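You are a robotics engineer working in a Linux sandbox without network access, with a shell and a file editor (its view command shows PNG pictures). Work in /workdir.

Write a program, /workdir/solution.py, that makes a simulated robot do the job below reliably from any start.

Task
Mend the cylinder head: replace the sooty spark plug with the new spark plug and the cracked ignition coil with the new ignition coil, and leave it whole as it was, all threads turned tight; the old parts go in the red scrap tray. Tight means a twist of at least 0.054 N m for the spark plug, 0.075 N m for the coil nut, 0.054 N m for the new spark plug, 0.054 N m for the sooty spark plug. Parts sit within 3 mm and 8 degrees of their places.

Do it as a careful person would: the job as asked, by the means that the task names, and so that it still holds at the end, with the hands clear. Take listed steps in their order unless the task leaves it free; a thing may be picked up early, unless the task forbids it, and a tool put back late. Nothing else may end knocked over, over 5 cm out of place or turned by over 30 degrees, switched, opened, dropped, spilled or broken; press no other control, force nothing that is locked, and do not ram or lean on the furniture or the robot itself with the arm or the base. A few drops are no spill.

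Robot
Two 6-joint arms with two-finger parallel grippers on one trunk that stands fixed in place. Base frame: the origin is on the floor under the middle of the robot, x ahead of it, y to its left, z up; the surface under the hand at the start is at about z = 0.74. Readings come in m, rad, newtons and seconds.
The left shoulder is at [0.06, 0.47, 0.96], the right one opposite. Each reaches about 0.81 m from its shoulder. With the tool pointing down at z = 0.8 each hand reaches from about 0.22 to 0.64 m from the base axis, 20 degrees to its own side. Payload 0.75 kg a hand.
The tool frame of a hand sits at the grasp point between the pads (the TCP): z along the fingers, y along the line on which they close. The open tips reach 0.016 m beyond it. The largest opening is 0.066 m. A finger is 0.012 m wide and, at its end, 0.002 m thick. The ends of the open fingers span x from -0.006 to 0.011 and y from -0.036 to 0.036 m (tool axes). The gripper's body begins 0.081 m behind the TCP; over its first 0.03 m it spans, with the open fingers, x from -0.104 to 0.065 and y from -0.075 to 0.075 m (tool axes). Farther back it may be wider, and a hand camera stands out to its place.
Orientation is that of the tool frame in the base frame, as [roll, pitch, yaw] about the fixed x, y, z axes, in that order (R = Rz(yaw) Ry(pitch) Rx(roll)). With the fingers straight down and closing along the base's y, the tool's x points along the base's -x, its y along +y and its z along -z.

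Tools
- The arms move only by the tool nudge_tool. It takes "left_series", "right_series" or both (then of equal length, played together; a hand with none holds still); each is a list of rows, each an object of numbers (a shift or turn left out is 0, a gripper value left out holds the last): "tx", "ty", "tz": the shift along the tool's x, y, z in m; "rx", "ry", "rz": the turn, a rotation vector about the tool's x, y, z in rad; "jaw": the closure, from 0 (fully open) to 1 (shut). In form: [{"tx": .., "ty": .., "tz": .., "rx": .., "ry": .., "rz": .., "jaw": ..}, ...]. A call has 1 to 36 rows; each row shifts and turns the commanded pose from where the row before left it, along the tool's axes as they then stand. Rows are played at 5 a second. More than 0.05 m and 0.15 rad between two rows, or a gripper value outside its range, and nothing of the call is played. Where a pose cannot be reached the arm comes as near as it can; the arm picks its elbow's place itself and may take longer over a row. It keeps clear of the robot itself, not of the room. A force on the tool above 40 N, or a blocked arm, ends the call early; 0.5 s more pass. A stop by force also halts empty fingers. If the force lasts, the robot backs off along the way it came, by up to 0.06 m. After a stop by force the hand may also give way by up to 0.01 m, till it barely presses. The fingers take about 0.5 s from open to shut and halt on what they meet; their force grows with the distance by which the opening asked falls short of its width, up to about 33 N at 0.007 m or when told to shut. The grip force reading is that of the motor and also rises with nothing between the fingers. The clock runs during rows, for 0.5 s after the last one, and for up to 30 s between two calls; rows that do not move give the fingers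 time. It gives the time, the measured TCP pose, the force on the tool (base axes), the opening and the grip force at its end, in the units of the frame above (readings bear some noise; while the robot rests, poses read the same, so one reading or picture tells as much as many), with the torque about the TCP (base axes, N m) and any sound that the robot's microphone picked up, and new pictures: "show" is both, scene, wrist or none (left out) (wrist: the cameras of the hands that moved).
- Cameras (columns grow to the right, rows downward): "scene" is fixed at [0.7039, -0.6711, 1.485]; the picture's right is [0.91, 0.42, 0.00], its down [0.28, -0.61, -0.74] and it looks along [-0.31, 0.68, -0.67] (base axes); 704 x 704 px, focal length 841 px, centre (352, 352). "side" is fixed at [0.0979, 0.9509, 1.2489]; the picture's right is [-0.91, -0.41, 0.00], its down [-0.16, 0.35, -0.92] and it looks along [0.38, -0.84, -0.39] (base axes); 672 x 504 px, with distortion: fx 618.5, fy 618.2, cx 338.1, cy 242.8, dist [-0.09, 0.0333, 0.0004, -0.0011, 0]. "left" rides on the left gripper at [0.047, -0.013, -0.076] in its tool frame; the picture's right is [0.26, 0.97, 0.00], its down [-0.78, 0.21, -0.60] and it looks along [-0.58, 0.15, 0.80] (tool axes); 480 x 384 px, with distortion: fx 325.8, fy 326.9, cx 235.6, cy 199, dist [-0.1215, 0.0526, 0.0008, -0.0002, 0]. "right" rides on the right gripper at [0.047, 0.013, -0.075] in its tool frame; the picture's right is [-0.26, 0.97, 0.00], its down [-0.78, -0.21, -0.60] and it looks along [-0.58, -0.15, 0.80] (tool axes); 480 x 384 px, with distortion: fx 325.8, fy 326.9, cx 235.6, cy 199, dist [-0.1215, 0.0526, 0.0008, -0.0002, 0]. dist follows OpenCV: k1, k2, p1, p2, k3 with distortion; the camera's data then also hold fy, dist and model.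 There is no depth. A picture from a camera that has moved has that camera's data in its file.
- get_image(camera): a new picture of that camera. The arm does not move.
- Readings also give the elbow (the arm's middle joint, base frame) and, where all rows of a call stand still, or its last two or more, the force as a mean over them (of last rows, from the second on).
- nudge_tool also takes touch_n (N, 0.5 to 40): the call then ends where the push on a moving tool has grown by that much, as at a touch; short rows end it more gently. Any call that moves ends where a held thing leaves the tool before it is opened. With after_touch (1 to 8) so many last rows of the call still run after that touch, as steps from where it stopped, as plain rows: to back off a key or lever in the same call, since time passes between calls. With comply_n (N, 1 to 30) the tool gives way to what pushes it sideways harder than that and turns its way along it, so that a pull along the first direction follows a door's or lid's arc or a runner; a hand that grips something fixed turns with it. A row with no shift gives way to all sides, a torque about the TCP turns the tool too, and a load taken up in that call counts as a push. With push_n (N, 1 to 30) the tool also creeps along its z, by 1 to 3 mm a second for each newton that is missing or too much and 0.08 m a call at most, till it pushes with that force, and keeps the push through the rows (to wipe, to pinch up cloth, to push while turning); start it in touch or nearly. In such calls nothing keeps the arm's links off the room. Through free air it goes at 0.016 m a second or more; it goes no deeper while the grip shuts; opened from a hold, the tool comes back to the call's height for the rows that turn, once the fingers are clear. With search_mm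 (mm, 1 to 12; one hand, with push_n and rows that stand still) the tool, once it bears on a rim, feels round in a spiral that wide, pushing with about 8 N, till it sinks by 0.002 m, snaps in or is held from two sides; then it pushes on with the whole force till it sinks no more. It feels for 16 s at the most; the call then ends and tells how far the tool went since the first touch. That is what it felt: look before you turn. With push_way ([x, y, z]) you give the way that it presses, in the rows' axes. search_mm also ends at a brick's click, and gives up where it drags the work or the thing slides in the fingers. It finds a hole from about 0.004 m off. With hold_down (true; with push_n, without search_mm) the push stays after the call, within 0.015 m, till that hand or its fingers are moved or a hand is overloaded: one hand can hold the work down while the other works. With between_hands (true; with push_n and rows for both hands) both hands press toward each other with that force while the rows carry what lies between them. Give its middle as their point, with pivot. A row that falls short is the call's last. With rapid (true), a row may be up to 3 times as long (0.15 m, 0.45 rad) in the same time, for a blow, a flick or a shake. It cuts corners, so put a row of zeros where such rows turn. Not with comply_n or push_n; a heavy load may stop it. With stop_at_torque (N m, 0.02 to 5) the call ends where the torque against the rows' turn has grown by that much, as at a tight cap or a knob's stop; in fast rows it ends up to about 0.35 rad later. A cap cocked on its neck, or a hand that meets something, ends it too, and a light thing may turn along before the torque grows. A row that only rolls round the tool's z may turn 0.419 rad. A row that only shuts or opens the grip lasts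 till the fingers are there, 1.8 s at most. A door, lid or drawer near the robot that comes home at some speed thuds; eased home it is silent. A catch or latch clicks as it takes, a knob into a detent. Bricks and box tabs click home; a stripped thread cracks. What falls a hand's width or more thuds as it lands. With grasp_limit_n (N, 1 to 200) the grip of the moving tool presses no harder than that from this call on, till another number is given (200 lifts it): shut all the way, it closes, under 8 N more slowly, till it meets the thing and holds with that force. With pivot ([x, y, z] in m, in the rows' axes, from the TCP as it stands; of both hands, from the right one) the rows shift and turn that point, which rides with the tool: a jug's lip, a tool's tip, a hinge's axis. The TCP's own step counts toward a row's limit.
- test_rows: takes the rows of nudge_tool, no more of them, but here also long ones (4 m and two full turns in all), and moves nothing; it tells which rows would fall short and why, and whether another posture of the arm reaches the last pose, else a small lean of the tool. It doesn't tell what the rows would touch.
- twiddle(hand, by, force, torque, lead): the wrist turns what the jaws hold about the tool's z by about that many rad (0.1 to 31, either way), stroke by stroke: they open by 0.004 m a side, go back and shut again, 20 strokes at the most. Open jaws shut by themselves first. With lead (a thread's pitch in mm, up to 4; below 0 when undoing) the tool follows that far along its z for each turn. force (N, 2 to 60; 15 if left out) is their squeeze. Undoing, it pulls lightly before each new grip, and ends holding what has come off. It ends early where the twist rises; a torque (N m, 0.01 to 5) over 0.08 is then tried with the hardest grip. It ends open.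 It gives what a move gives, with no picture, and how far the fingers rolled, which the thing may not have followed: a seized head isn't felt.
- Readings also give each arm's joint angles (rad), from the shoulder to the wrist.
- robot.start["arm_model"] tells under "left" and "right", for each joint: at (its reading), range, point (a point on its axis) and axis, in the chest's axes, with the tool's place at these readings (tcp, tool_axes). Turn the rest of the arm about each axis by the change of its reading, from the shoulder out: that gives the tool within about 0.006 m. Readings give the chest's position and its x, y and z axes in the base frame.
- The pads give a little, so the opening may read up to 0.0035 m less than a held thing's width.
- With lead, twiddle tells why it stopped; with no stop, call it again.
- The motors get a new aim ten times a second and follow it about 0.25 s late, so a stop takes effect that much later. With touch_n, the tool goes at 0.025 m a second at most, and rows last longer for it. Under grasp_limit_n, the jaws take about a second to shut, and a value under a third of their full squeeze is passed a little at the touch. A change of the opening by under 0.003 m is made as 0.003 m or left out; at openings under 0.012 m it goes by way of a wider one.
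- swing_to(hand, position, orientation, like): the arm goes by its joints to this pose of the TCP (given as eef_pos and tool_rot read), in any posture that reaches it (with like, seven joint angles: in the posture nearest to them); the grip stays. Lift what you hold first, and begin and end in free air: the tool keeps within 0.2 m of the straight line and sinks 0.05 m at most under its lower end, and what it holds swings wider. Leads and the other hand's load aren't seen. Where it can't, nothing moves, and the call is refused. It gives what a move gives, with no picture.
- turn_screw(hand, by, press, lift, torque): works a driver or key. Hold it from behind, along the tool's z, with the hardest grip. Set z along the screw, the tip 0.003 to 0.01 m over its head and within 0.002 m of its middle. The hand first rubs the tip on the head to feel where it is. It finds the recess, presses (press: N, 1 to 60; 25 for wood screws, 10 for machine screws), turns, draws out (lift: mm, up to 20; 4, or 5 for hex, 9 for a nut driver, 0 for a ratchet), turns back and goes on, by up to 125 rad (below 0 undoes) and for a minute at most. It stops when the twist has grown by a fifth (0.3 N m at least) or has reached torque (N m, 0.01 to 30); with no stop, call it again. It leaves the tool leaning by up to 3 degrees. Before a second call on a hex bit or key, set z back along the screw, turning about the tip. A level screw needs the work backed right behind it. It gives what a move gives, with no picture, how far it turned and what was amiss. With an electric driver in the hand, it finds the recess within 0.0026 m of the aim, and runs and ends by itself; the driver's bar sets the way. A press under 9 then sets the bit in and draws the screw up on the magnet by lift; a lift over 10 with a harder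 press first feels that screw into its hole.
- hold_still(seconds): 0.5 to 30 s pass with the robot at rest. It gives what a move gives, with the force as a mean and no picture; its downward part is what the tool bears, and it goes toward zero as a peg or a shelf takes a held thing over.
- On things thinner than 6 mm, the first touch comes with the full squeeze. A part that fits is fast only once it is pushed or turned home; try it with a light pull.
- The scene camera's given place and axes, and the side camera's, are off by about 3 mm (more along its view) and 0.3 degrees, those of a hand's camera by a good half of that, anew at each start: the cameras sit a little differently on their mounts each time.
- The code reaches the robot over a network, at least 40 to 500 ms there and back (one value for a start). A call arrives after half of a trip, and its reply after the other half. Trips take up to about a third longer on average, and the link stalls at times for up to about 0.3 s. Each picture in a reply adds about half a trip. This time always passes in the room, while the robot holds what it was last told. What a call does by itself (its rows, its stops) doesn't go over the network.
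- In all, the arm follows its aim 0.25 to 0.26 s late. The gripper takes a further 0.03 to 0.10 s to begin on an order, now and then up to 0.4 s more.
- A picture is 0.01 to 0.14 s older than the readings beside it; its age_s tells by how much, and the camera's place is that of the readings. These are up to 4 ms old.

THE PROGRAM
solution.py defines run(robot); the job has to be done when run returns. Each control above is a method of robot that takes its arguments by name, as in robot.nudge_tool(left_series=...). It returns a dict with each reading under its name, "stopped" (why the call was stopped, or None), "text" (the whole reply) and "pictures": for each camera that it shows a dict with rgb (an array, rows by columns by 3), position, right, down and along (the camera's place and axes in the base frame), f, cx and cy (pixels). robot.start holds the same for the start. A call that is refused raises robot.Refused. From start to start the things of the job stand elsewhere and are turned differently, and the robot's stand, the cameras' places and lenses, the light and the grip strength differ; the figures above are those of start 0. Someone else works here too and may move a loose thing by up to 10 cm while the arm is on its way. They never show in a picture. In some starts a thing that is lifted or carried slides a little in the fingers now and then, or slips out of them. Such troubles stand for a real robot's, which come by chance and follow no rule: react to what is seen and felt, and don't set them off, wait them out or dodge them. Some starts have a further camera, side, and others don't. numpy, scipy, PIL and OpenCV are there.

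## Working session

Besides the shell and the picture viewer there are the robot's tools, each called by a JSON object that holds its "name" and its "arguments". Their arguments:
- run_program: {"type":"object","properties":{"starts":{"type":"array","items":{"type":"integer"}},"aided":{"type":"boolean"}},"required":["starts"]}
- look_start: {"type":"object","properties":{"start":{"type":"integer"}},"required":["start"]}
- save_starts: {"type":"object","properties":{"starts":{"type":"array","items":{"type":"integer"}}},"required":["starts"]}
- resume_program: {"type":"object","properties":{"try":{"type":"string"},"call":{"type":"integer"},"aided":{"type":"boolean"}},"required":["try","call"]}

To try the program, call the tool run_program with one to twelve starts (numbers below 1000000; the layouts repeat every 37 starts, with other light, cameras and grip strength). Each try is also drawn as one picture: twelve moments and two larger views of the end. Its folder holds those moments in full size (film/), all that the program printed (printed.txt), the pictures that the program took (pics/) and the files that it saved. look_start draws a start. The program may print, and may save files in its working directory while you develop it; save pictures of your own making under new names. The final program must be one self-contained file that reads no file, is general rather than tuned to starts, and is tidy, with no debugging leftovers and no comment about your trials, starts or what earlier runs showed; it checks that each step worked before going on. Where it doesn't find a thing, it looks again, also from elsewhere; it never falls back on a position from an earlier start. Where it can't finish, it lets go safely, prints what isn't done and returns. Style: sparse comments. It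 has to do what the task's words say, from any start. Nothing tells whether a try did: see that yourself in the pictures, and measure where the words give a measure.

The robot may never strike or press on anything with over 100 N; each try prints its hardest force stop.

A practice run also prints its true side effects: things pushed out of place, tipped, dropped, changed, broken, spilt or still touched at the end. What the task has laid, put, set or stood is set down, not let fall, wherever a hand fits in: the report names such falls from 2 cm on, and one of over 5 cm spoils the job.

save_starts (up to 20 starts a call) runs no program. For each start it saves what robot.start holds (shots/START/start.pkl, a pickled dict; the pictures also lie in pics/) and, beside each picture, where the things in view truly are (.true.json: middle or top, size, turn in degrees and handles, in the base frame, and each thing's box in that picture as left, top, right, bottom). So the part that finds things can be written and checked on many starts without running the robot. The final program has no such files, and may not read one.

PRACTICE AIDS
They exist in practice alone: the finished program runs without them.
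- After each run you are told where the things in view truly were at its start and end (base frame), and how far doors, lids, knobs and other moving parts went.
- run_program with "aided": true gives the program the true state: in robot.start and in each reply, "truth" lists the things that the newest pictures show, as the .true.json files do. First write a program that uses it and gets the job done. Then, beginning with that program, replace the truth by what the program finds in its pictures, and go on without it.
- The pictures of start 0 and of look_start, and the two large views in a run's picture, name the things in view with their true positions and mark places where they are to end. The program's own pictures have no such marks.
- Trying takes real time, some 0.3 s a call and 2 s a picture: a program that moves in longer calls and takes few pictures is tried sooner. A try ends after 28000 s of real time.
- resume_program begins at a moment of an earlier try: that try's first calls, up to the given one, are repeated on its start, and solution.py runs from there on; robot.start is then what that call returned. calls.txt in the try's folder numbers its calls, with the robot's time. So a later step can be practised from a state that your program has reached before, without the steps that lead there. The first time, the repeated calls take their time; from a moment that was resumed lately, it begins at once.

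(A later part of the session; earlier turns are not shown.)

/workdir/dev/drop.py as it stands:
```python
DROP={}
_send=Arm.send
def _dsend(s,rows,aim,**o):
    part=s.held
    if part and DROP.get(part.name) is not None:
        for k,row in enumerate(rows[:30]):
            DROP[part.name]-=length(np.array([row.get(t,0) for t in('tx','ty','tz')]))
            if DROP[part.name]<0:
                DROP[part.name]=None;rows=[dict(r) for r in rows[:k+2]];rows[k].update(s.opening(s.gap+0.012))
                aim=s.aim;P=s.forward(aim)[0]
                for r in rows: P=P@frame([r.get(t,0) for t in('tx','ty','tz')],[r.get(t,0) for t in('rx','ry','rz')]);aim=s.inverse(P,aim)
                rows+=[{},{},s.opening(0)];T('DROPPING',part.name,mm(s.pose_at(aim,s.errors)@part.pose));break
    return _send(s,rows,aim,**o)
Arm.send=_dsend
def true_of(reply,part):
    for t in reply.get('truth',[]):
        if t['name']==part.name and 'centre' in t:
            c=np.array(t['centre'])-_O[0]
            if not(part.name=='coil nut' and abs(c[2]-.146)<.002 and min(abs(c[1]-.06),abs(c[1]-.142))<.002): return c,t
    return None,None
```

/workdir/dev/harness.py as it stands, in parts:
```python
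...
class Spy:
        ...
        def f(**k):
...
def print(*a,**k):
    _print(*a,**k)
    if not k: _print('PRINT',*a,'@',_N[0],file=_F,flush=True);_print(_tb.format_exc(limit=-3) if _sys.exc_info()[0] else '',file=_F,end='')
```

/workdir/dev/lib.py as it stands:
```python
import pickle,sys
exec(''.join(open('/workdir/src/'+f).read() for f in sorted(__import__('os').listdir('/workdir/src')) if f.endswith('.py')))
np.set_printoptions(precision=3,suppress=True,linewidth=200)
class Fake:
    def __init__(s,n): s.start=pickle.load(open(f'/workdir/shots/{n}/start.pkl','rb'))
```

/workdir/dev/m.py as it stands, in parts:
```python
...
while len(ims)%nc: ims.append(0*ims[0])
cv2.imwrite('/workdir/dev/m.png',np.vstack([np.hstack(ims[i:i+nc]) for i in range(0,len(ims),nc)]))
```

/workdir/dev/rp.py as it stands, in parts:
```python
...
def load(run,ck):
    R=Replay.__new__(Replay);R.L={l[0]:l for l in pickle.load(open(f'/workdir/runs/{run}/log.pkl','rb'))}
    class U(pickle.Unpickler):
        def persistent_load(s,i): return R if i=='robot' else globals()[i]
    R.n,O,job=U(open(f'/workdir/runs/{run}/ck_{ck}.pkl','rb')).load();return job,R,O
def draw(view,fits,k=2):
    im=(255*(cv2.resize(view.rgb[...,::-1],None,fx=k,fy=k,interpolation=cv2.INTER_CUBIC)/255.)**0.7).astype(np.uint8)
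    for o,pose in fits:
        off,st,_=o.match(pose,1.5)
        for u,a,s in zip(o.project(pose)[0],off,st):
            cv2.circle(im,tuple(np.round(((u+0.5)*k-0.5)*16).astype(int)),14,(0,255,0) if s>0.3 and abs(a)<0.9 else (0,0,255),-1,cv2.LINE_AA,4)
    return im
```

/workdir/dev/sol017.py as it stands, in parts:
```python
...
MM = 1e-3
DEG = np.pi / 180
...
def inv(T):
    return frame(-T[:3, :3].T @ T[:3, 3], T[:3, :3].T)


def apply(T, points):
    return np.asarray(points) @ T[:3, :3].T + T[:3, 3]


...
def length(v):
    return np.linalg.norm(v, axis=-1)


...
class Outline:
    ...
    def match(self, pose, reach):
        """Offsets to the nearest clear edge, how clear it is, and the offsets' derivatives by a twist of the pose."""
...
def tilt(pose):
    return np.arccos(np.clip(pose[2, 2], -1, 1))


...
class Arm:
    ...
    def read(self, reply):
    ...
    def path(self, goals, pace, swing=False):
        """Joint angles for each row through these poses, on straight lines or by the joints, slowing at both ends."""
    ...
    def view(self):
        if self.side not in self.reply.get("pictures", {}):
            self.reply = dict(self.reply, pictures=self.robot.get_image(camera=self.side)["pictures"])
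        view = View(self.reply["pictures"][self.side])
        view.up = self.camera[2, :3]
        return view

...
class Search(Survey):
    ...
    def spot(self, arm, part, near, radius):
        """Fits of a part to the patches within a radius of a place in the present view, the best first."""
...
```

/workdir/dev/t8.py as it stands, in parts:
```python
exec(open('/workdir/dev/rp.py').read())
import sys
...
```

{"name": "run_program", "arguments": {"starts": [300,301,302,303,304,305,306,307,308,309,310,311], "aided": true}}

```text
start 300: the program ran to its end; ended at 557 s after 192 calls; force stops 0; side effects: head coil old was dropped, not set down; head plug old was dropped, not set down; picture: runs/018_start300/film.png
truly, at the start (base frame, m): cylinder head middle [0.405, -0.005, 0.814], turned -90.0 degrees; spark plug middle [0.383, 0.077, 0.834], turned -90.0 degrees; ignition coil middle [0.378, 0.074, 0.871], turned -90.0 degrees; coil nut middle [0.352, 0.055, 0.886], turned -90.0 degrees; spark plug middle [0.383, -0.005, 0.834], turned -90.0 degrees; ignition coil middle [0.378, -0.008, 0.871], turned -90.0 degrees; coil nut middle [0.352, -0.027, 0.886], turned -90.0 degrees; new spark plug middle [0.372, -0.273, 0.781], turned -80.0 degrees; new ignition coil middle [0.379, -0.34, 0.778], turned -80.0 degrees; coil nut middle [0.352, -0.109, 0.886], turned -90.0 degrees; sooty spark plug middle [0.383, -0.087, 0.834], turned -90.0 degrees; cracked ignition coil middle [0.378, -0.09, 0.871], turned -90.0 degrees; red scrap tray top [0.34, 0.275, 0.744], turned -90.0 degrees; red scrap tray middle [0.34, 0.275, 0.755], turned -90.0 degrees; spares block middle [0.378, -0.309, 0.754], turned -80.0 degrees; leaflet middle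 [0.609, 0.326, 0.873], turned -79.0 degrees
truly, at the end (base frame, m): cylinder head middle [0.405, -0.005, 0.814], turned -90.0 degrees; spark plug middle [0.383, 0.077, 0.834], turned -90.0 degrees; ignition coil middle [0.378, 0.074, 0.871], turned -90.0 degrees; coil nut middle [0.352, 0.055, 0.886], turned -90.0 degrees; spark plug middle [0.383, -0.005, 0.834], turned -90.0 degrees; ignition coil middle [0.378, -0.008, 0.871], turned -90.0 degrees; coil nut middle [0.352, -0.027, 0.886], turned -90.0 degrees; new spark plug middle [0.371, -0.274, 0.781], turned -77.0 degrees; new ignition coil middle [0.463, -0.525, 0.754], turned -105.0 degrees; coil nut middle [0.27, -0.222, 0.745], turned 111.0 degrees; sooty spark plug middle [0.252, -0.177, 0.747], turned -170.0 degrees; cracked ignition coil middle [0.226, 0.031, 0.756], turned -70.0 degrees; red scrap tray top [0.34, 0.275, 0.744], turned -90.0 degrees; spares block middle [0.377, -0.31, 0.754], turned -80.0 degrees; red scrap tray middle [0.34, 0.275, 0.755], turned -90.0 degrees; leaflet middle [0.609, 0.326, 0.873], turned -79.0 degrees

start 301: the program ran to its end; ended at 526 s after 193 calls; force stops 0; side effects: head coil old was dropped, not set down; head plug old was dropped, not set down; picture: runs/018_start301/film.png
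truly, at the start (base frame, m): cylinder head middle [0.405, -0.055, 0.814], turned -90.0 degrees; spark plug middle [0.383, 0.027, 0.834], turned -90.0 degrees; ignition coil middle [0.378, 0.024, 0.871], turned -90.0 degrees; coil nut middle [0.352, 0.005, 0.886], turned -90.0 degrees; spark plug middle [0.383, -0.055, 0.834], turned -90.0 degrees; ignition coil middle [0.378, -0.058, 0.871], turned -90.0 degrees; coil nut middle [0.352, -0.077, 0.886], turned -90.0 degrees; new spark plug middle [0.415, -0.229, 0.781], turned -83.0 degrees; new ignition coil middle [0.418, -0.295, 0.778], turned -83.0 degrees; coil nut middle [0.352, -0.159, 0.886], turned -90.0 degrees; sooty spark plug middle [0.383, -0.137, 0.834], turned -90.0 degrees; cracked ignition coil middle [0.378, -0.14, 0.871], turned -90.0 degrees; red scrap tray top [0.34, 0.225, 0.744], turned -90.0 degrees; spares block middle [0.419, -0.264, 0.754], turned -83.0 degrees; red scrap tray middle [0.34, 0.225, 0.755], turned -90.0 degrees
truly, at the end (base frame, m): cylinder head middle [0.405, -0.055, 0.814], turned -90.0 degrees; spark plug middle [0.383, 0.027, 0.834], turned -90.0 degrees; ignition coil middle [0.378, 0.024, 0.871], turned -90.0 degrees; coil nut middle [0.352, 0.005, 0.886], turned -90.0 degrees; spark plug middle [0.383, -0.055, 0.834], turned -90.0 degrees; ignition coil middle [0.378, -0.058, 0.871], turned -90.0 degrees; coil nut middle [0.352, -0.077, 0.886], turned -90.0 degrees; new spark plug middle [0.331, -0.291, 0.747], turned -117.0 degrees; new ignition coil middle [0.418, -0.295, 0.778], turned -83.0 degrees; coil nut middle [0.372, -0.346, 0.745], turned 88.0 degrees; sooty spark plug middle [0.271, -0.009, 0.747], turned -174.0 degrees; cracked ignition coil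 middle [0.267, -0.141, 0.773], turned -153.0 degrees; red scrap tray top [0.34, 0.225, 0.744], turned -90.0 degrees; spares block middle [0.419, -0.264, 0.754], turned -83.0 degrees; red scrap tray middle [0.34, 0.225, 0.755], turned -90.0 degrees; leaflet middle [0.627, 0.294, 0.873], turned -101.0 degrees

start 302: the program ran to its end; ended at 460 s after 175 calls; force stops 0; side effects: head coil old was dropped, not set down; picture: runs/018_start302/film.png
truly, at the start (base frame, m): cylinder head middle [0.455, -0.105, 0.814], turned -90.0 degrees; spark plug middle [0.433, -0.023, 0.834], turned -90.0 degrees; ignition coil middle [0.428, -0.026, 0.871], turned -90.0 degrees; coil nut middle [0.402, -0.045, 0.886], turned -90.0 degrees; spark plug middle [0.433, -0.105, 0.834], turned -90.0 degrees; ignition coil middle [0.428, -0.108, 0.871], turned -90.0 degrees; coil nut middle [0.402, -0.127, 0.886], turned -90.0 degrees; new spark plug middle [0.464, -0.372, 0.781], turned -92.0 degrees; new ignition coil middle [0.457, -0.439, 0.778], turned -92.0 degrees; coil nut middle [0.402, -0.209, 0.886], turned -90.0 degrees; sooty spark plug middle [0.433, -0.187, 0.834], turned -90.0 degrees; cracked ignition coil middle [0.428, -0.19, 0.871], turned -90.0 degrees; red scrap tray top [0.39, 0.175, 0.744], turned -90.0 degrees; red scrap tray middle [0.39, 0.175, 0.755], turned -90.0 degrees; spares block middle [0.463, -0.408, 0.754], turned -92.0 degrees
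truly, at the end (base frame, m):

start 303: the program ran to its end; ended at 532 s after 199 calls; force stops 0; side effects: head coil old was dropped, not set down; head plug old was dropped, not set down; picture: runs/018_start303/film.png
truly, at the start (base frame, m): cylinder head middle [0.405, -0.055, 0.814], turned -90.0 degrees; spark plug middle [0.383, 0.027, 0.834], turned -90.0 degrees; ignition coil middle [0.378, 0.024, 0.871], turned -90.0 degrees; coil nut middle [0.352, 0.005, 0.886], turned -90.0 degrees; spark plug middle [0.383, -0.055, 0.834], turned -90.0 degrees; ignition coil middle [0.378, -0.058, 0.871], turned -90.0 degrees; coil nut middle [0.352, -0.077, 0.886], turned -90.0 degrees; new spark plug middle [0.473, -0.294, 0.781], turned -123.0 degrees; new ignition coil middle [0.433, -0.348, 0.778], turned -123.0 degrees; coil nut middle [0.352, -0.159, 0.886], turned -90.0 degrees; sooty spark plug middle [0.383, -0.137, 0.834], turned -90.0 degrees; cracked ignition coil middle [0.378, -0.14, 0.871], turned -90.0 degrees; red scrap tray top [0.34, 0.225, 0.744], turned -90.0 degrees; red scrap tray middle [0.34, 0.225, 0.755], turned -90.0 degrees; spares block middle [0.454, -0.325, 0.754], turned -123.0 degrees
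truly, at the end (base frame, m): cylinder head middle [0.405, -0.055, 0.814], turned -90.0 degrees; spark plug middle [0.383, 0.027, 0.834], turned -90.0 degrees; ignition coil middle [0.378, 0.024, 0.871], turned -90.0 degrees; coil nut middle [0.352, 0.005, 0.886], turned -90.0 degrees; spark plug middle [0.383, -0.055, 0.834], turned -90.0 degrees; ignition coil middle [0.378, -0.058, 0.871], turned -90.0 degrees; coil nut middle [0.352, -0.077, 0.886], turned -90.0 degrees; new spark plug middle [0.469, -0.294, 0.781], turned -124.0 degrees; new ignition coil middle [0.549, -0.392, 0.756], turned 23.0 degrees; coil nut middle [0.333, -0.269, 0.745], turned 122.0 degrees; sooty spark plug middle [0.289, 0.046, 0.747], turned 24.0 degrees; cracked ignition coil middle [0.289, -0.075, 0.756], turned -5.0 degrees; red scrap tray top [0.34, 0.226, 0.744], turned -90.0 degrees; spares block middle [0.451, -0.326, 0.754], turned -122.0 degrees; red scrap tray middle [0.34, 0.226, 0.755], turned -90.0 degrees; leaflet middle [0.654, 0.309, 0.873], turned -85.0 degrees

start 304: the program ran to its end; ended at 559 s after 210 calls; force stops 0; side effects: head coil old was dropped, not set down; head plug old was dropped, not set down; picture: runs/018_start304/film.png
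truly, at the start (base frame, m): cylinder head middle [0.405, 0.045, 0.814], turned -90.0 degrees; spark plug middle [0.383, 0.127, 0.834], turned -90.0 degrees; ignition coil middle [0.378, 0.124, 0.871], turned -90.0 degrees; coil nut middle [0.352, 0.105, 0.886], turned -90.0 degrees; spark plug middle [0.383, 0.045, 0.834], turned -90.0 degrees; ignition coil middle [0.378, 0.042, 0.871], turned -90.0 degrees; coil nut middle [0.352, 0.023, 0.886], turned -90.0 degrees; new spark plug middle [0.435, -0.151, 0.781], turned -117.0 degrees; new ignition coil middle [0.4, -0.208, 0.778], turned -117.0 degrees; coil nut middle [0.352, -0.059, 0.886], turned -90.0 degrees; sooty spark plug middle [0.383, -0.037, 0.834], turned -90.0 degrees; cracked ignition coil middle [0.378, -0.04, 0.871], turned -90.0 degrees; red scrap tray top [0.34, 0.325, 0.744], turned -90.0 degrees; red scrap tray middle [0.34, 0.325, 0.755], turned -90.0 degrees; spares block middle [0.418, -0.183, 0.754], turned -117.0 degrees; leaflet middle [0.603, 0.409, 0.873], turned -96.0 degrees
truly, at the end (base frame, m): cylinder head middle [0.405, 0.045, 0.814], turned -90.0 degrees; spark plug middle [0.383, 0.127, 0.834], turned -90.0 degrees; ignition coil middle [0.378, 0.124, 0.871], turned -90.0 degrees; coil nut middle [0.352, 0.105, 0.886], turned -90.0 degrees; spark plug middle [0.383, 0.045, 0.834], turned -90.0 degrees; ignition coil middle [0.378, 0.042, 0.871], turned -90.0 degrees; coil nut middle [0.352, 0.023, 0.886], turned -90.0 degrees; new spark plug middle [0.385, -0.125, 0.747], turned 107.0 degrees; new ignition coil middle [0.421, -0.162, 0.782], turned 147.0 degrees; coil nut middle [0.336, -0.082, 0.813], turned 122.0 degrees; sooty spark plug middle [0.403, 0.024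, 0.815], turned 176.0 degrees; cracked ignition coil middle [0.21, -0.161, 0.756], turned -95.0 degrees; red scrap tray top [0.34, 0.325, 0.744], turned -90.0 degrees; red scrap tray middle [0.34, 0.325, 0.755], turned -90.0 degrees; leaflet middle [0.603, 0.409, 0.873], turned -96.0 degrees; spares block middle [0.417, -0.185, 0.754], turned -117.0 degrees

start 305: the program ran to its end; ended at 530 s after 188 calls; force stops 0; side effects: head coil old is still touched; head plug old was dropped, not set down; head coil old was dropped, not set down; picture: runs/018_start305/film.png
truly, at the start (base frame, m): cylinder head middle [0.455, -0.005, 0.814], turned -90.0 degrees; spark plug middle [0.433, 0.077, 0.834], turned -90.0 degrees; ignition coil middle [0.428, 0.074, 0.871], turned -90.0 degrees; coil nut middle [0.402, 0.055, 0.886], turned -90.0 degrees; spark plug middle [0.433, -0.005, 0.834], turned -90.0 degrees; ignition coil middle [0.428, -0.008, 0.871], turned -90.0 degrees; coil nut middle [0.402, -0.027, 0.886], turned -90.0 degrees; new spark plug middle [0.317, -0.207, 0.781], turned -83.0 degrees; new ignition coil middle [0.32, -0.274, 0.778], turned -83.0 degrees; coil nut middle [0.402, -0.109, 0.886], turned -90.0 degrees; sooty spark plug middle [0.433, -0.087, 0.834], turned -90.0 degrees; cracked ignition coil middle [0.428, -0.09, 0.871], turned -90.0 degrees; red scrap tray top [0.39, 0.275, 0.744], turned -90.0 degrees; spares block middle [0.321, -0.242, 0.754], turned -83.0 degrees; red scrap tray middle [0.39, 0.275, 0.755], turned -90.0 degrees; leaflet middle [0.693, 0.269, 0.873], turned -82.0 degrees
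truly, at the end (base frame, m): cylinder head middle [0.455, -0.005, 0.814], turned -90.0 degrees; spark plug middle [0.433, 0.077, 0.834], turned -90.0 degrees; ignition coil middle [0.428, 0.074, 0.871], turned -90.0 degrees; coil nut middle [0.402, 0.055, 0.886], turned -90.0 degrees; ignition coil middle [0.428, -0.008, 0.871], turned -90.0 degrees; coil nut middle [0.402, -0.027, 0.886], turned -90.0 degrees; new spark plug middle [0.325, -0.074, 0.747], turned 156.0 degrees; new ignition coil middle [0.314, -0.277, 0.779], turned -82.0 degrees; coil nut middle [0.409, -0.137, 0.813], turned 119.0 degrees; sooty spark plug middle [0.285, -0.143, 0.747], turned -170.0 degrees; cracked ignition coil middle [0.184, -0.097, 0.744], turned -178.0 degrees; red scrap tray top [0.39, 0.275, 0.744], turned -90.0 degrees; spares block middle [0.319, -0.245, 0.754], turned -83.0 degrees; red scrap tray middle [0.39, 0.275, 0.755], turned -90.0 degrees

start 306: the program ran to its end; ended at 588 s after 213 calls; force stops 0; side effects: head coil old was dropped, not set down; head plug old was dropped, not set down; picture: runs/018_start306/film.png
truly, at the start (base frame, m): cylinder head middle [0.405, -0.155, 0.814], turned -90.0 degrees; spark plug middle [0.383, -0.073, 0.834], turned -90.0 degrees; ignition coil middle [0.378, -0.076, 0.871], turned -90.0 degrees; coil nut middle [0.352, -0.095, 0.886], turned -90.0 degrees; spark plug middle [0.383, -0.155, 0.834], turned -90.0 degrees; ignition coil middle [0.378, -0.158, 0.871], turned -90.0 degrees; coil nut middle [0.352, -0.177, 0.886], turned -90.0 degrees; new spark plug middle [0.393, -0.34, 0.781], turned -114.0 degrees; new ignition coil middle [0.362, -0.399, 0.778], turned -114.0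 degrees; coil nut middle [0.352, -0.259, 0.886], turned -90.0 degrees; sooty spark plug middle [0.383, -0.237, 0.834], turned -90.0 degrees; cracked ignition coil middle [0.378, -0.24, 0.871], turned -90.0 degrees; red scrap tray top [0.34, 0.125, 0.744], turned -90.0 degrees; red scrap tray middle [0.34, 0.125, 0.755], turned -90.0 degrees; spares block middle [0.379, -0.373, 0.754], turned -114.0 degrees; leaflet middle [0.637, 0.187, 0.873], turned -80.0 degrees
truly, at the end (base frame, m): cylinder head middle [0.405, -0.155, 0.814], turned -90.0 degrees; spark plug middle [0.383, -0.073, 0.834], turned -90.0 degrees; ignition coil middle [0.378, -0.076, 0.871], turned -90.0 degrees; coil nut middle [0.352, -0.095, 0.886], turned -90.0 degrees; spark plug middle [0.383, -0.155, 0.834], turned -90.0 degrees; ignition coil middle [0.378, -0.158, 0.871], turned -90.0 degrees; coil nut middle [0.352, -0.177, 0.886], turned -90.0 degrees; new spark plug middle [0.357, -0.301, 0.76], turned 158.0 degrees; new ignition coil middle [0.32, -0.342, 0.754], turned 174.0 degrees; coil nut middle [0.417, -0.399, 0.745], turned 83.0 degrees; sooty spark plug middle [0.297, -0.282, 0.747], turned -177.0 degrees; cracked ignition coil middle [0.259, -0.369, 0.754], turned -65.0 degrees; red scrap tray top [0.34, 0.125, 0.744], turned -90.0 degrees; spares block middle [0.379, -0.374, 0.754], turned -115.0 degrees; red scrap tray middle [0.34, 0.125, 0.755], turned -90.0 degrees

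start 307: the program ran to its end; ended at 547 s after 179 calls; force stops 0; side effects: head coil old was dropped, not set down; picture: runs/018_start307/film.png
truly, at the start (base frame, m): cylinder head middle [0.405, -0.105, 0.814], turned -90.0 degrees; spark plug middle [0.383, -0.023, 0.834], turned -90.0 degrees; ignition coil middle [0.378, -0.026, 0.871], turned -90.0 degrees; coil nut middle [0.352, -0.045, 0.886], turned -90.0 degrees; spark plug middle [0.383, -0.105, 0.834], turned -90.0 degrees; ignition coil middle [0.378, -0.108, 0.871], turned -90.0 degrees; coil nut middle [0.352, -0.127, 0.886], turned -90.0 degrees; new spark plug middle [0.399, -0.346, 0.781], turned -55.0 degrees; new ignition coil middle [0.433, -0.403, 0.778], turned -55.0 degrees; coil nut middle [0.352, -0.209, 0.886], turned -90.0 degrees; sooty spark plug middle [0.383, -0.187, 0.834], turned -90.0 degrees; cracked ignition coil middle [0.378, -0.19, 0.871], turned -90.0 degrees; red scrap tray top [0.34, 0.175, 0.744], turned -90.0 degrees; red scrap tray middle [0.34, 0.175, 0.755], turned -90.0 degrees; spares block middle [0.42, -0.375, 0.754], turned -55.0 degrees; leaflet middle [0.593, 0.243, 0.873], turned -83.0 degrees
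truly, at the end (base frame, m): cylinder head middle [0.405, -0.105, 0.814], turned -90.0 degrees; spark plug middle [0.383, -0.023, 0.834], turned -90.0 degrees; ignition coil middle [0.378, -0.026, 0.871], turned -90.0 degrees; coil nut middle [0.352, -0.045, 0.886], turned -90.0 degrees; spark plug middle [0.383, -0.105, 0.834], turned -90.0 degrees; ignition coil middle [0.378, -0.108, 0.871], turned -90.0 degrees; coil nut middle [0.352, -0.127, 0.886], turned -90.0 degrees; new spark plug middle [0.349, -0.294, 0.747], turned 146.0 degrees; new ignition coil middle [0.447, -0.282, 0.754], turned 17.0 degrees; coil nut middle [0.371, -0.394, 0.745], turned 81.0 degrees; sooty spark plug middle [0.386, -0.155, 0.82], turned -11.0 degrees; cracked ignition coil middle [0.233, -0.06, 0.756], turned 11.0 degrees; red scrap tray top [0.34, 0.175, 0.744], turned -90.0 degrees; spares block middle [0.417, -0.376, 0.754], turned -56.0 degrees; leaflet middle [0.593, 0.243, 0.873], turned -83.0 degrees; red scrap tray middle [0.34, 0.175, 0.755], turned -90.0 degrees

start 308: the program ran to its end; ended at 533 s after 198 calls; force stops 0; side effects: head plug old was dropped, not set down; head coil old was dropped, not set down; picture: runs/018_start308/film.png
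truly, at the start (base frame, m): cylinder head middle [0.405, -0.055, 0.814], turned -90.0 degrees; spark plug middle [0.383, 0.027, 0.834], turned -90.0 degrees; ignition coil middle [0.378, 0.024, 0.871], turned -90.0 degrees; coil nut middle [0.352, 0.005, 0.886], turned -90.0 degrees; spark plug middle [0.383, -0.055, 0.834], turned -90.0 degrees; ignition coil middle [0.378, -0.058, 0.871], turned -90.0 degrees; coil nut middle [0.352, -0.077, 0.886], turned -90.0 degrees; new spark plug middle [0.459, -0.317, 0.781], turned -105.0 degrees; new ignition coil middle [0.437, -0.38, 0.778], turned -105.0 degrees; coil nut middle [0.352, -0.159, 0.886], turned -90.0 degrees; sooty spark plug middle [0.383, -0.137, 0.834], turned -90.0 degrees; cracked ignition coil middle [0.378, -0.14, 0.871], turned -90.0 degrees; red scrap tray top [0.34, 0.225, 0.744], turned -90.0 degrees; spares block middle [0.45, -0.352, 0.754], turned -105.0 degrees; red scrap tray middle [0.34, 0.225, 0.755], turned -90.0 degrees
truly, at the end (base frame, m): cylinder head middle [0.405, -0.055, 0.814], turned -90.0 degrees; spark plug middle [0.383, 0.027, 0.834], turned -90.0 degrees; ignition coil middle [0.378, 0.024, 0.871], turned -90.0 degrees; coil nut middle [0.352, 0.005, 0.886], turned -90.0 degrees; spark plug middle [0.383, -0.055, 0.834], turned -90.0 degrees; ignition coil middle [0.378, -0.058, 0.871], turned -90.0 degrees; coil nut middle [0.352, -0.077, 0.886], turned -90.0 degrees; new spark plug middle [0.561, -0.379, 0.747], turned 11.0 degrees; new ignition coil middle [0.512, -0.44, 0.756], turned -49.0 degrees; coil nut middle [0.337, -0.275, 0.745], turned 100.0 degrees; sooty spark plug middle [0.346, -0.137, 0.844], turned 34.0 degrees; cracked ignition coil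 middle [0.268, -0.171, 0.754], turned 86.0 degrees; red scrap tray top [0.34, 0.225, 0.744], turned -90.0 degrees; spares block middle [0.447, -0.352, 0.754], turned -104.0 degrees; red scrap tray middle [0.34, 0.225, 0.755], turned -90.0 degrees; leaflet middle [0.607, 0.292, 0.873], turned -78.0 degrees

start 309: the program ran to its end; ended at 563 s after 204 calls; force stops 0; side effects: head plug old was dropped, not set down; head coil old was dropped, not set down; picture: runs/018_start309/film.png
truly, at the start (base frame, m): cylinder head middle [0.405, -0.055, 0.814], turned -90.0 degrees; spark plug middle [0.383, 0.027, 0.834], turned -90.0 degrees; ignition coil middle [0.378, 0.024, 0.871], turned -90.0 degrees; coil nut middle [0.352, 0.005, 0.886], turned -90.0 degrees; spark plug middle [0.383, -0.055, 0.834], turned -90.0 degrees; ignition coil middle [0.378, -0.058, 0.871], turned -90.0 degrees; coil nut middle [0.352, -0.077, 0.886], turned -90.0 degrees; new spark plug middle [0.418, -0.334, 0.781], turned -62.0 degrees; new ignition coil middle [0.445, -0.395, 0.778], turned -62.0 degrees; coil nut middle [0.352, -0.159, 0.886], turned -90.0 degrees; sooty spark plug middle [0.383, -0.137, 0.834], turned -90.0 degrees; cracked ignition coil middle [0.378, -0.14, 0.871], turned -90.0 degrees; red scrap tray top [0.34, 0.225, 0.744], turned -90.0 degrees; red scrap tray middle [0.34, 0.225, 0.755], turned -90.0 degrees; leaflet middle [0.65, 0.172, 0.873], turned -94.0 degrees; spares block middle [0.435, -0.365, 0.754], turned -62.0 degrees
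truly, at the end (base frame, m): cylinder head middle [0.405, -0.055, 0.814], turned -90.0 degrees; spark plug middle [0.383, 0.027, 0.834], turned -90.0 degrees; ignition coil middle [0.378, 0.024, 0.871], turned -90.0 degrees; coil nut middle [0.352, 0.005, 0.886], turned -90.0 degrees; spark plug middle [0.383, -0.055, 0.834], turned -90.0 degrees; ignition coil middle [0.378, -0.058, 0.871], turned -90.0 degrees; coil nut middle [0.352, -0.077, 0.886], turned -90.0 degrees; new spark plug middle [0.3, -0.355, 0.747], turned 33.0 degrees; new ignition coil middle [0.444, -0.394, 0.778], turned -64.0 degrees; coil nut middle [0.335, -0.222, 0.745], turned 102.0 degrees; sooty spark plug middle [0.277, 0.145, 0.765], turned -54.0 degrees; cracked ignition coil middle [0.275, -0.194, 0.773], turned -24.0 degrees; red scrap tray top [0.34, 0.225, 0.744], turned -90.0 degrees; spares block middle [0.434, -0.366, 0.754], turned -62.0 degrees; red scrap tray middle [0.34, 0.225, 0.755], turned -90.0 degrees

start 310: the program ran to its end; ended at 621 s after 203 calls; force stops 0; side effects: head plug old was dropped, not set down; head coil old was dropped, not set down; picture: runs/018_start310/film.png
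truly, at the start (base frame, m): cylinder head middle [0.455, -0.005, 0.814], turned -90.0 degrees; spark plug middle [0.433, 0.077, 0.834], turned -90.0 degrees; ignition coil middle [0.428, 0.074, 0.871], turned -90.0 degrees; coil nut middle [0.402, 0.055, 0.886], turned -90.0 degrees; spark plug middle [0.433, -0.005, 0.834], turned -90.0 degrees; ignition coil middle [0.428, -0.008, 0.871], turned -90.0 degrees; coil nut middle [0.402, -0.027, 0.886], turned -90.0 degrees; new spark plug middle [0.474, -0.225, 0.781], turned -56.0 degrees; new ignition coil middle [0.506, -0.283, 0.778], turned -56.0 degrees; coil nut middle [0.402, -0.109, 0.886], turned -90.0 degrees; sooty spark plug middle [0.433, -0.087, 0.834], turned -90.0 degrees; cracked ignition coil middle [0.428, -0.09, 0.871], turned -90.0 degrees; red scrap tray top [0.39, 0.275, 0.744], turned -90.0 degrees; red scrap tray middle [0.39, 0.275, 0.755], turned -90.0 degrees; spares block middle [0.493, -0.255, 0.754], turned -56.0 degrees; leaflet middle [0.649, 0.271, 0.873], turned -76.0 degrees
truly, at the end (base frame, m): cylinder head middle [0.455, -0.005, 0.814], turned -90.0 degrees; spark plug middle [0.433, 0.077, 0.834], turned -90.0 degrees; ignition coil middle [0.428, 0.074, 0.871], turned -90.0 degrees; coil nut middle [0.402, 0.055, 0.886], turned -90.0 degrees; spark plug middle [0.433, -0.005, 0.834], turned -89.0 degrees; ignition coil middle [0.428, -0.008, 0.871], turned -90.0 degrees; coil nut middle [0.402, -0.027, 0.886], turned -90.0 degrees; new spark plug middle [0.47, -0.227, 0.781], turned -56.0 degrees; new ignition coil middle [0.614, -0.189, 0.754], turned 11.0 degrees; coil nut middle [0.358, -0.259, 0.745], turned 96.0 degrees; sooty spark plug middle [0.265,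 -0.078, 0.747], turned -106.0 degrees; cracked ignition coil middle [0.41, -0.045, 0.823], turned 175.0 degrees; red scrap tray top [0.39, 0.275, 0.744], turned -90.0 degrees; red scrap tray middle [0.39, 0.275, 0.755], turned -90.0 degrees; spares block middle [0.491, -0.256, 0.754], turned -56.0 degrees; leaflet middle [0.649, 0.271, 0.873], turned -76.0 degrees

start 311: the program ran to its end; ended at 517 s after 185 calls; force stops 0; side effects: head plug old was dropped, not set down; head coil old was dropped, not set down; picture: runs/018_start311/film.png
truly, at the start (base frame, m): cylinder head middle [0.405, -0.055, 0.814], turned -90.0 degrees; spark plug middle [0.383, 0.027, 0.834], turned -90.0 degrees; ignition coil middle [0.378, 0.024, 0.871], turned -90.0 degrees; coil nut middle [0.352, 0.005, 0.886], turned -90.0 degrees; spark plug middle [0.383, -0.055, 0.834], turned -90.0 degrees; ignition coil middle [0.378, -0.058, 0.871], turned -90.0 degrees; coil nut middle [0.352, -0.077, 0.886], turned -90.0 degrees; new spark plug middle [0.336, -0.308, 0.781], turned -61.0 degrees; new ignition coil middle [0.364, -0.368, 0.778], turned -61.0 degrees; coil nut middle [0.352, -0.159, 0.886], turned -90.0 degrees; sooty spark plug middle [0.383, -0.137, 0.834], turned -90.0 degrees; cracked ignition coil middle [0.378, -0.14, 0.871], turned -90.0 degrees; red scrap tray top [0.34, 0.225, 0.744], turned -90.0 degrees; red scrap tray middle [0.34, 0.225, 0.755], turned -90.0 degrees; spares block middle [0.354, -0.339, 0.754], turned -61.0 degrees
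truly, at the end (base frame, m): cylinder head middle [0.405, -0.055, 0.814], turned -90.0 degrees; spark plug middle [0.383, 0.027, 0.834], turned -90.0 degrees; ignition coil middle [0.378, 0.024, 0.871], turned -90.0 degrees; coil nut middle [0.352, 0.005, 0.886], turned -90.0 degrees; spark plug middle [0.383, -0.055, 0.834], turned -90.0 degrees; ignition coil middle [0.378, -0.058, 0.871], turned -90.0 degrees; coil nut middle [0.352, -0.077, 0.886], turned -90.0 degrees; new spark plug middle [0.408, -0.221, 0.747], turned 110.0 degrees; new ignition coil middle [0.503, -0.273, 0.756], turned 50.0 degrees; coil nut middle [0.487, -0.293, 0.745], turned 141.0 degrees; sooty spark plug middle [0.317, -0.097, 0.747], turned -5.0 degrees; cracked ignition coil middle [0.193, -0.015, 0.773], turned -138.0 degrees; red scrap tray top [0.34, 0.225, 0.744], turned -90.0 degrees; spares block middle [0.35, -0.341, 0.754], turned -61.0 degrees; red scrap tray middle [0.34, 0.225, 0.755], turned -90.0 degrees; leaflet middle [0.635, 0.265, 0.873], turned -86.0 degrees
```

```bash
cd /workdir/runs; for d in 018_*; do echo == $d; grep -E "^(DROPPING|LANDED|TROUBLE2)|Error" $d/trace.txt | sed -E "s/\{'name.*'yaw': ([-0-9.]+).*'tilt': ([-0-9.]+).*/y\1 t\2/; s/ +/ /g; s/LANDED (.) .* from \[[^]]*\] at/-> \1/; s/DROPPING //; s/ (spark|ignition)//" | cut -c1-140 | tr '\n' ' ' | sed -E 's/(t[0-9.]+|None None) /\1\n/g'; done; grep LANDED 018_start300/trace.txt | head -1
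```

```text
== 018_start300
coil nut [-121.7 -150.7 150.7] -> a [-113. -135. 5.] y111.0 t0
cracked coil [ 0.8 0.9 229.2] -> b [ -5. -3. 132.] y-90.0 t0
cracked coil [-63.9 -1. 262.4] -> b [-157. 118. 16.] y-70.0 t90
sooty plug [-52.9 -0.5 188.7] -> c [-131. -90. 7.] y-170.0 t93
new plug [ -7. -185.7 164.5] -> d [ -12. -187. 41.] y-76.0 t0
new coil [ 3.4 -177.4 244.8] -> e [ 80. -438. 14.] y-105.0 t90
== 018_start301
cracked coil [-81.5 95.6 256.2] -> b [-116. -4. 33.] y-153.0 t180
sooty plug [-84.6 127.6 195.7] -> c [-112. 128. 7.] y-174.0 t93
new plug [ 35.4 -91.6 188.1] -> d [ -52. -154. 7.] y-117.0 t93
-> e [ 35. -158. 38.] y-83.0 t0
coil nut [ -13.8 -152.7 177. ] -> f [ -11. -209. 5.] y88.0 t0
== 018_start302
coil nut [ -75.9 -145.7 185.9] -> a [ -59. -103. 5.] y104.0 t0
cracked coil [-81.6 -2.2 258. ] -> b [-22. 43. 85.] y-166.0 t76
sooty plug [ 0.5 0.1 127.1] -> c [ 16. -33. 78.] y22.0 t86
new plug [ 38.1 -187.3 107.6] -> d [ 34. -186. 41.] y-78.0 t9
new coil [ 29.2 -255.4 255.4] -> e None None
== 018_start303
cracked coil [-84.3 30.7 263.9] -> b [-94. 62. 16.] y-5.0 t90
sooty plug [-84.9 158.3 202.2] -> c [-94. 183. 7.] y24.0 t93
new plug [ 93.3 -160.2 58.2] -> d [ 87. -156. 41.] y-123.0 t8
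new coil [ 53.3 -217.3 203.4] -> e [ 166. -255. 16.] y23.0 t90
coil nut [ -46.1 -107.6 175.4] -> f [ -50. -132. 5.] y122.0 t0
== 018_start304
coil nut [ -87.2 -112. 192.1] -> a [-47. -45. 73.] y122.0 t0
cracked coil [-63.5 -1.3 263.9] -> b [-173. -124. 16.] y-95.0 t90
sooty plug [ -0.7 0.1 157.3] -> c [ 0. 0. 100.] y42.0 t0
sooty plug [-26.1 -1. 191.1] -> c [20. 61. 75.] y176.0 t93
new plug [ 20.1 -42.8 176.7] -> d [ 2. -88. 7.] y107.0 t93
new coil [ 17. -149.6 244.2] -> e [ 38. -125. 42.] y147.0 t90
== 018_start305
coil nut [ -0.2 -109.8 191.5] -> a [-24. -50. 73.] y119.0 t0
cracked coil [-15.5 -0.5 256.4] -> b [ -5. -2. 132.] y-90.0 t0
cracked coil [-120.4 -1.3 260.4] -> b [-247. -12. 6.] y-171.0 t51
sooty plug [-133.8 30.9 193.6] -> c [-148. -56. 7.] y-170.0 t93
new plug [-21.3 -21.6 170.6] -> d [-108. 13. 7.] y156.0 t93
new coil [-107.5 -186.3 166. ] -> e [-119. -190. 39.] y-82.0 t11
== 018_start306
coil nut [ 56.9 -197.6 184.8] -> a [ 34. -162. 5.] y83.0 t0
cracked coil [-81.6 171.5 264.9] -> b [-124. -131. 14.] y-65.0 t90
sooty plug [-20.4 -2.4 185.3] -> c [ 0. 0. 100.] y53.0 t0
sooty plug [-81.8 116.1 192.5] -> c [-86. -45. 7.] y-177.0 t93
new plug [ 12.4 -106. 165.1] -> d [-19. -78. 29.] y-120.0 t141
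new coil [ -16.3 -165.9 253. ] -> e [ -63. -105. 14.] y174.0 t90
== 018_start307
coil nut [ -7.9 -255.1 185.4] -> a [ -12. -207. 5.] y81.0 t0
cracked coil [-78. 0.4 260.5] -> b [-150. 127. 16.] y11.0 t90
sooty plug [ -0.4 -0.3 189.5] -> c [ 3. 32. 80.] y-11.0 t85
new plug [ 7. -56.3 176.7] -> d [ -34. -107. 7.] y146.0 t93
new coil [ 44.1 -194.2 251.5] -> e [ 64. -95. 14.] y17.0 t90
== 018_start308
cracked coil [-82.3 101.5 259. ] -> b [-115. -34. 14.] y86.0 t83
sooty plug [-61.3 -0.6 188.9] -> c [-37. 0. 104.] y34.0 t0
new plug [ 77.4 -183. 105.6] -> d [ 176. -240. 7.] y-20.0 t93
new coil [ 56.5 -246.1 252.9] -> e [ 129. -303. 16.] y-49.0 t90
coil nut [-39.1 -90.8 176.7] -> f [ -46. -138. 5.] y100.0 t0
== 018_start309
coil nut [ -55.6 -116.7 186.9] -> a [-48. -85. 5.] y102.0 t0
cracked coil [ 1.6 -0.2 219.4] -> b [ -5. -3. 132.] y-90.0 t0
-> b [ -4. -2. 140.] y-89.0 t4
cracked coil [-84.9 -0.6 261.3] -> b [-108. -57. 33.] y-24.0 t180
sooty plug [-82.4 143.8 200.9] -> c [-106. 282. 25.] y-54.0 t59
new plug [ 15.3 -70.7 177.8] -> d [ -83. -218. 7.] y33.0 t93
new coil [ 68.1 -255.8 122.8] -> e [ 61. -257. 38.] y-64.0 t0
== 018_start310
coil nut [ -77.2 -171.3 116.3] -> a [ -75. -172. 5.] y96.0 t0
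cracked coil [ 0.7 -0.6 220.6] -> b [ -5. -2. 132.] y-91.0 t0
cracked coil [-81.1 -1. 261.8] -> b [-20. 43. 87.] y-133.0 t71
sooty plug [-134.9 -0.6 191.5] -> c [-168. 9. 7.] y-106.0 t93
new plug [ 36.5 -128.4 177.1] -> d [ 37. -140. 41.] y-55.0 t7
new coil [ 75.4 -195.2 209.6] -> e [ 181. -102. 14.] y11.0 t90
== 018_start311
cracked coil [-82.6 88. 256. ] -> b [-190. 122. 33.] y-138.0 t180
sooty plug [-66.8 -0.8 189.8] -> c [-66. 40. 7.] y-5.0 t93
new plug [ -7.8 -39. 177. ] -> d [ 25. -90. 7.] y75.0 t93
new coil [ -17.3 -233.8 231.8] -> e [ 120. -136. 16.] y50.0 t90
-> f [ 104. -156. 5.] y141.0 t0
LANDED a coil nut from [-121.3 -147.4    0. ] at [-113. -135.    5.] {'name': 'coil nut', 'centre': [0.27, -0.222, 0.745], 'size': [0.017, 0.017, 0.01], 'yaw': 111.0, 'tilt': 0, 'foot_top_z': [0.74, 0.75]}
```

```bash
cd /workdir
cat > dev/ck.py <<'E'
exec(open('/workdir/dev/rp.py').read())
import re,ast
def cases(run='018'):
    out=[]
    for d in sorted(glob.glob(f'/workdir/runs/{run}_*')):
        seen={}
        for l in open(d+'/trace.txt'):
            m=re.match(r'LANDED (\w) (.*) from \[(.*?)\] at \[(.*?)\] (\{.*)',l)
            if m:
                k=seen[m[1]]=seen.get(m[1],-1)+1;t=ast.literal_eval(m[5])
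                cks=sorted(os.path.basename(f)[3:-4] for f in glob.glob(f'{d}/ck_{m[1]}{k}_*.pkl'))
                out.append(dict(run=os.path.basename(d),id=f'{d[-3:]}{m[1]}{k}',name=m[2],last=np.array(m[3].split(),float)*MM,c=np.array(m[4].split(),float)*MM,tilt=t['tilt'],yaw=t['yaw'],size=t['size'],cks=cks))
    return out
C={c['id']:c for c in cases()}
def get(id,k):
    c=C[id];ck=[x for x in c['cks'] if x[3]==str(k)]
    if not ck: return None,None,None
    job,R,O=load(c['run'],ck[0]);arm=job.right if ck[0][-1]=='r' else job.left
    return job,arm,[p for p in job.parts if p.name==c['name']][0]
def sheet(ims,nc,w):
    ims=[cv2.resize(i,(w,int(w*.8)),interpolation=cv2.INTER_AREA) for i in ims]
    while len(ims)%nc: ims.append(0*ims[0])
    cv2.imwrite('/workdir/dev/m.png',np.vstack([np.hstack(ims[i:i+nc]) for i in range(0,len(ims),nc)]))
def tag(im,t): cv2.putText(im,t,(6,34),0,1.2,(0,255,255),3);return im
E
cat > dev/t9.py <<'E'
exec(open('/workdir/dev/ck.py').read())
ims=[]
for a in sys.argv[3:]:
    j,arm,p=get(a[:5],a[5:])
    if j is None: print('no',a);continue
    ims.append(tag(draw(arm.view(),[]),a))
sheet(ims,int(sys.argv[1]),int(sys.argv[2]))
E
python3 dev/t9.py 4 420 302b00 302b02 310b10 310b12 302c02 304c12 307c02 308c02 304a02 305a02 306d02 304e02
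```

```text
(no output)
```

View /workdir/dev/m.png

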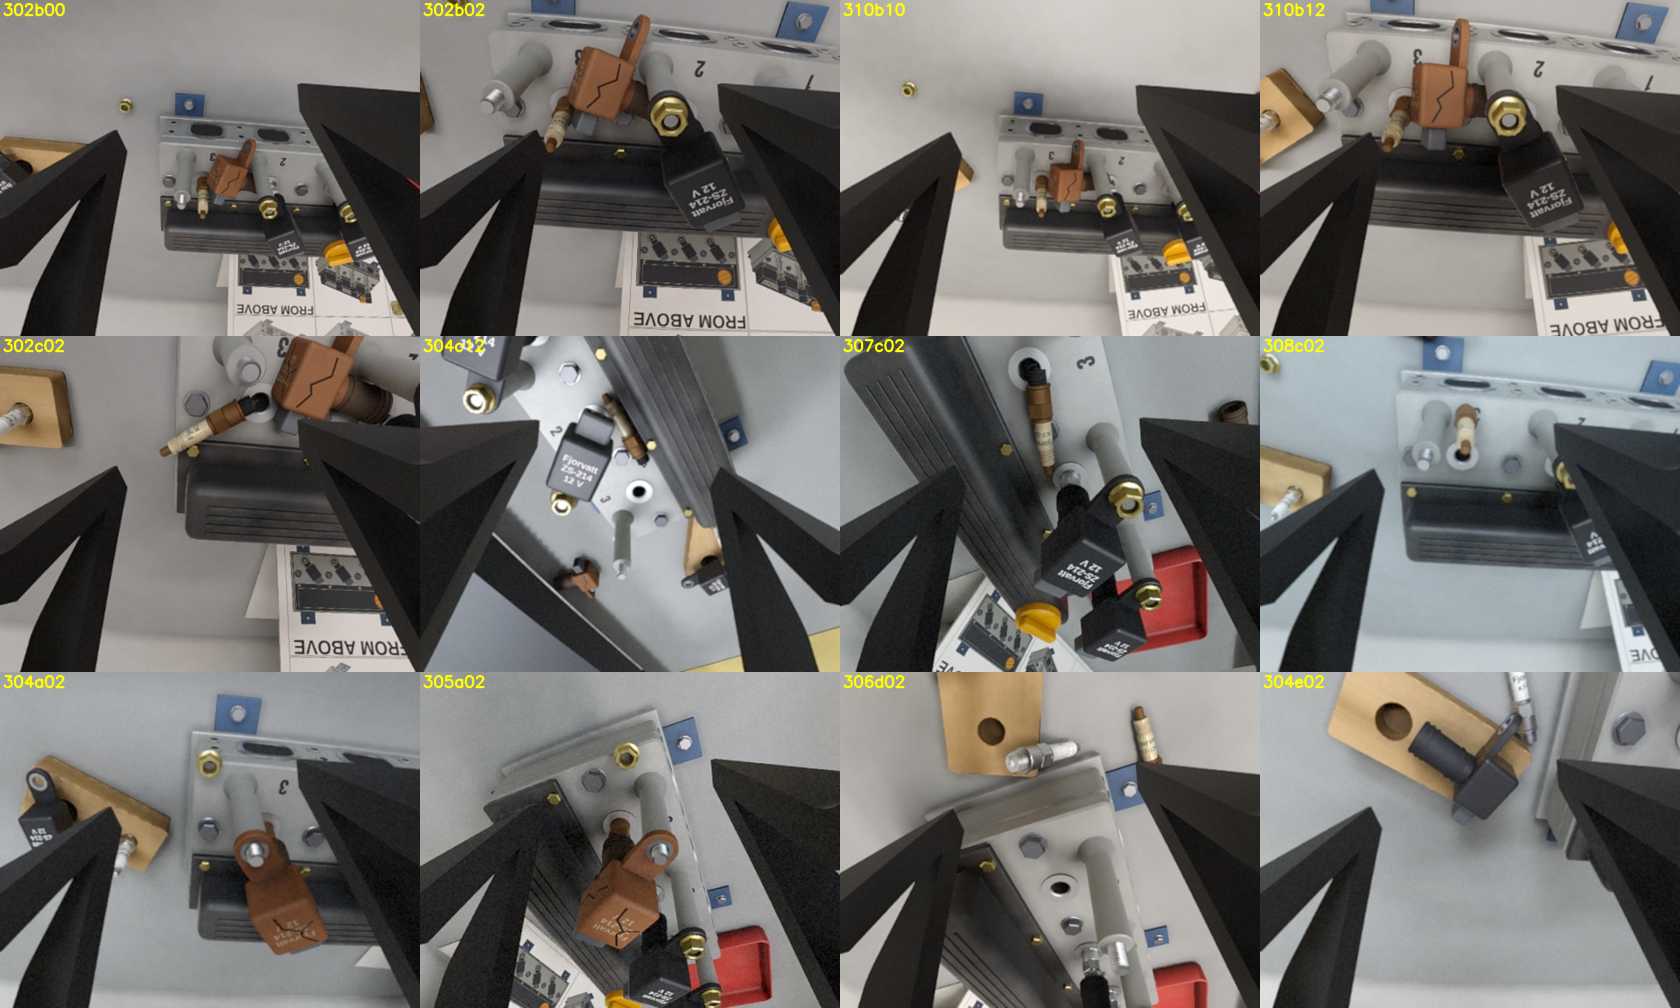

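```bash
cd /workdir; cat > dev/e1.py <<'E'
exec(open('/workdir/dev/ck.py').read())
from multiprocessing import Pool
def centre(p,pose):
    q=apply(pose,p.shape.points);return (q.min(0)+q.max(0))/2
def one(id):
    c=C[id];s=f"{id} {c['name'][:3]}{c['name'][-4:]} {(c['c']/MM).astype(int)} t{c['tilt']}:";ims=[]
    for k in KS:
        j,arm,p=get(id,k)
        if j is None: s+=' | -';continue
        t=time.process_time();v=j.spot(arm,p,c['last'] if k<2 else c['c'],.4 if k<2 else .04)
        e=[length(centre(p,f.pose)-c['c'])/MM for f in v]
        i=int(np.argmin(e)) if v else None
        s+=' | '+('none' if i is None else f"{'#%d '%i if i else ''}e{e[i]:.0f} t{tilt(v[i].pose)/DEG:.0f} q{v[i].quality:.2f}"+(f" (F{max(f.quality for n,f in enumerate(v) if n!=i):.2f})" if len(v)>1 else ''))
        if v and v[0].count: cv2.imwrite(f'/tmp/e1_{id}{k}.jpg',tag(draw(arm.view(),[(f.outline,inv(arm.camera)@f.pose) for f in v[:2] if f.count]),id+str(k)))
    return s+f' {time.process_time()-t:.0f}s'
KS=[int(k) for k in os.environ.get('K','0123')]
ids=[i for i in sorted(C,key=lambda i:(C[i]['name'],i)) if len(sys.argv)<2 or any(re.search(a,i) for a in sys.argv[1:])]
with Pool(2) as P:
    for s in P.imap(one,ids): print(s,flush=True)
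E
export OMP_NUM_THREADS=1 OPENBLAS_NUM_THREADS=1; time python3 dev/e1.py 2>&1 | tail -80
```

```text
Still running in the background as job /tmp/bash_jobs.1000/d1c27b872bdf (pid 8493).
```

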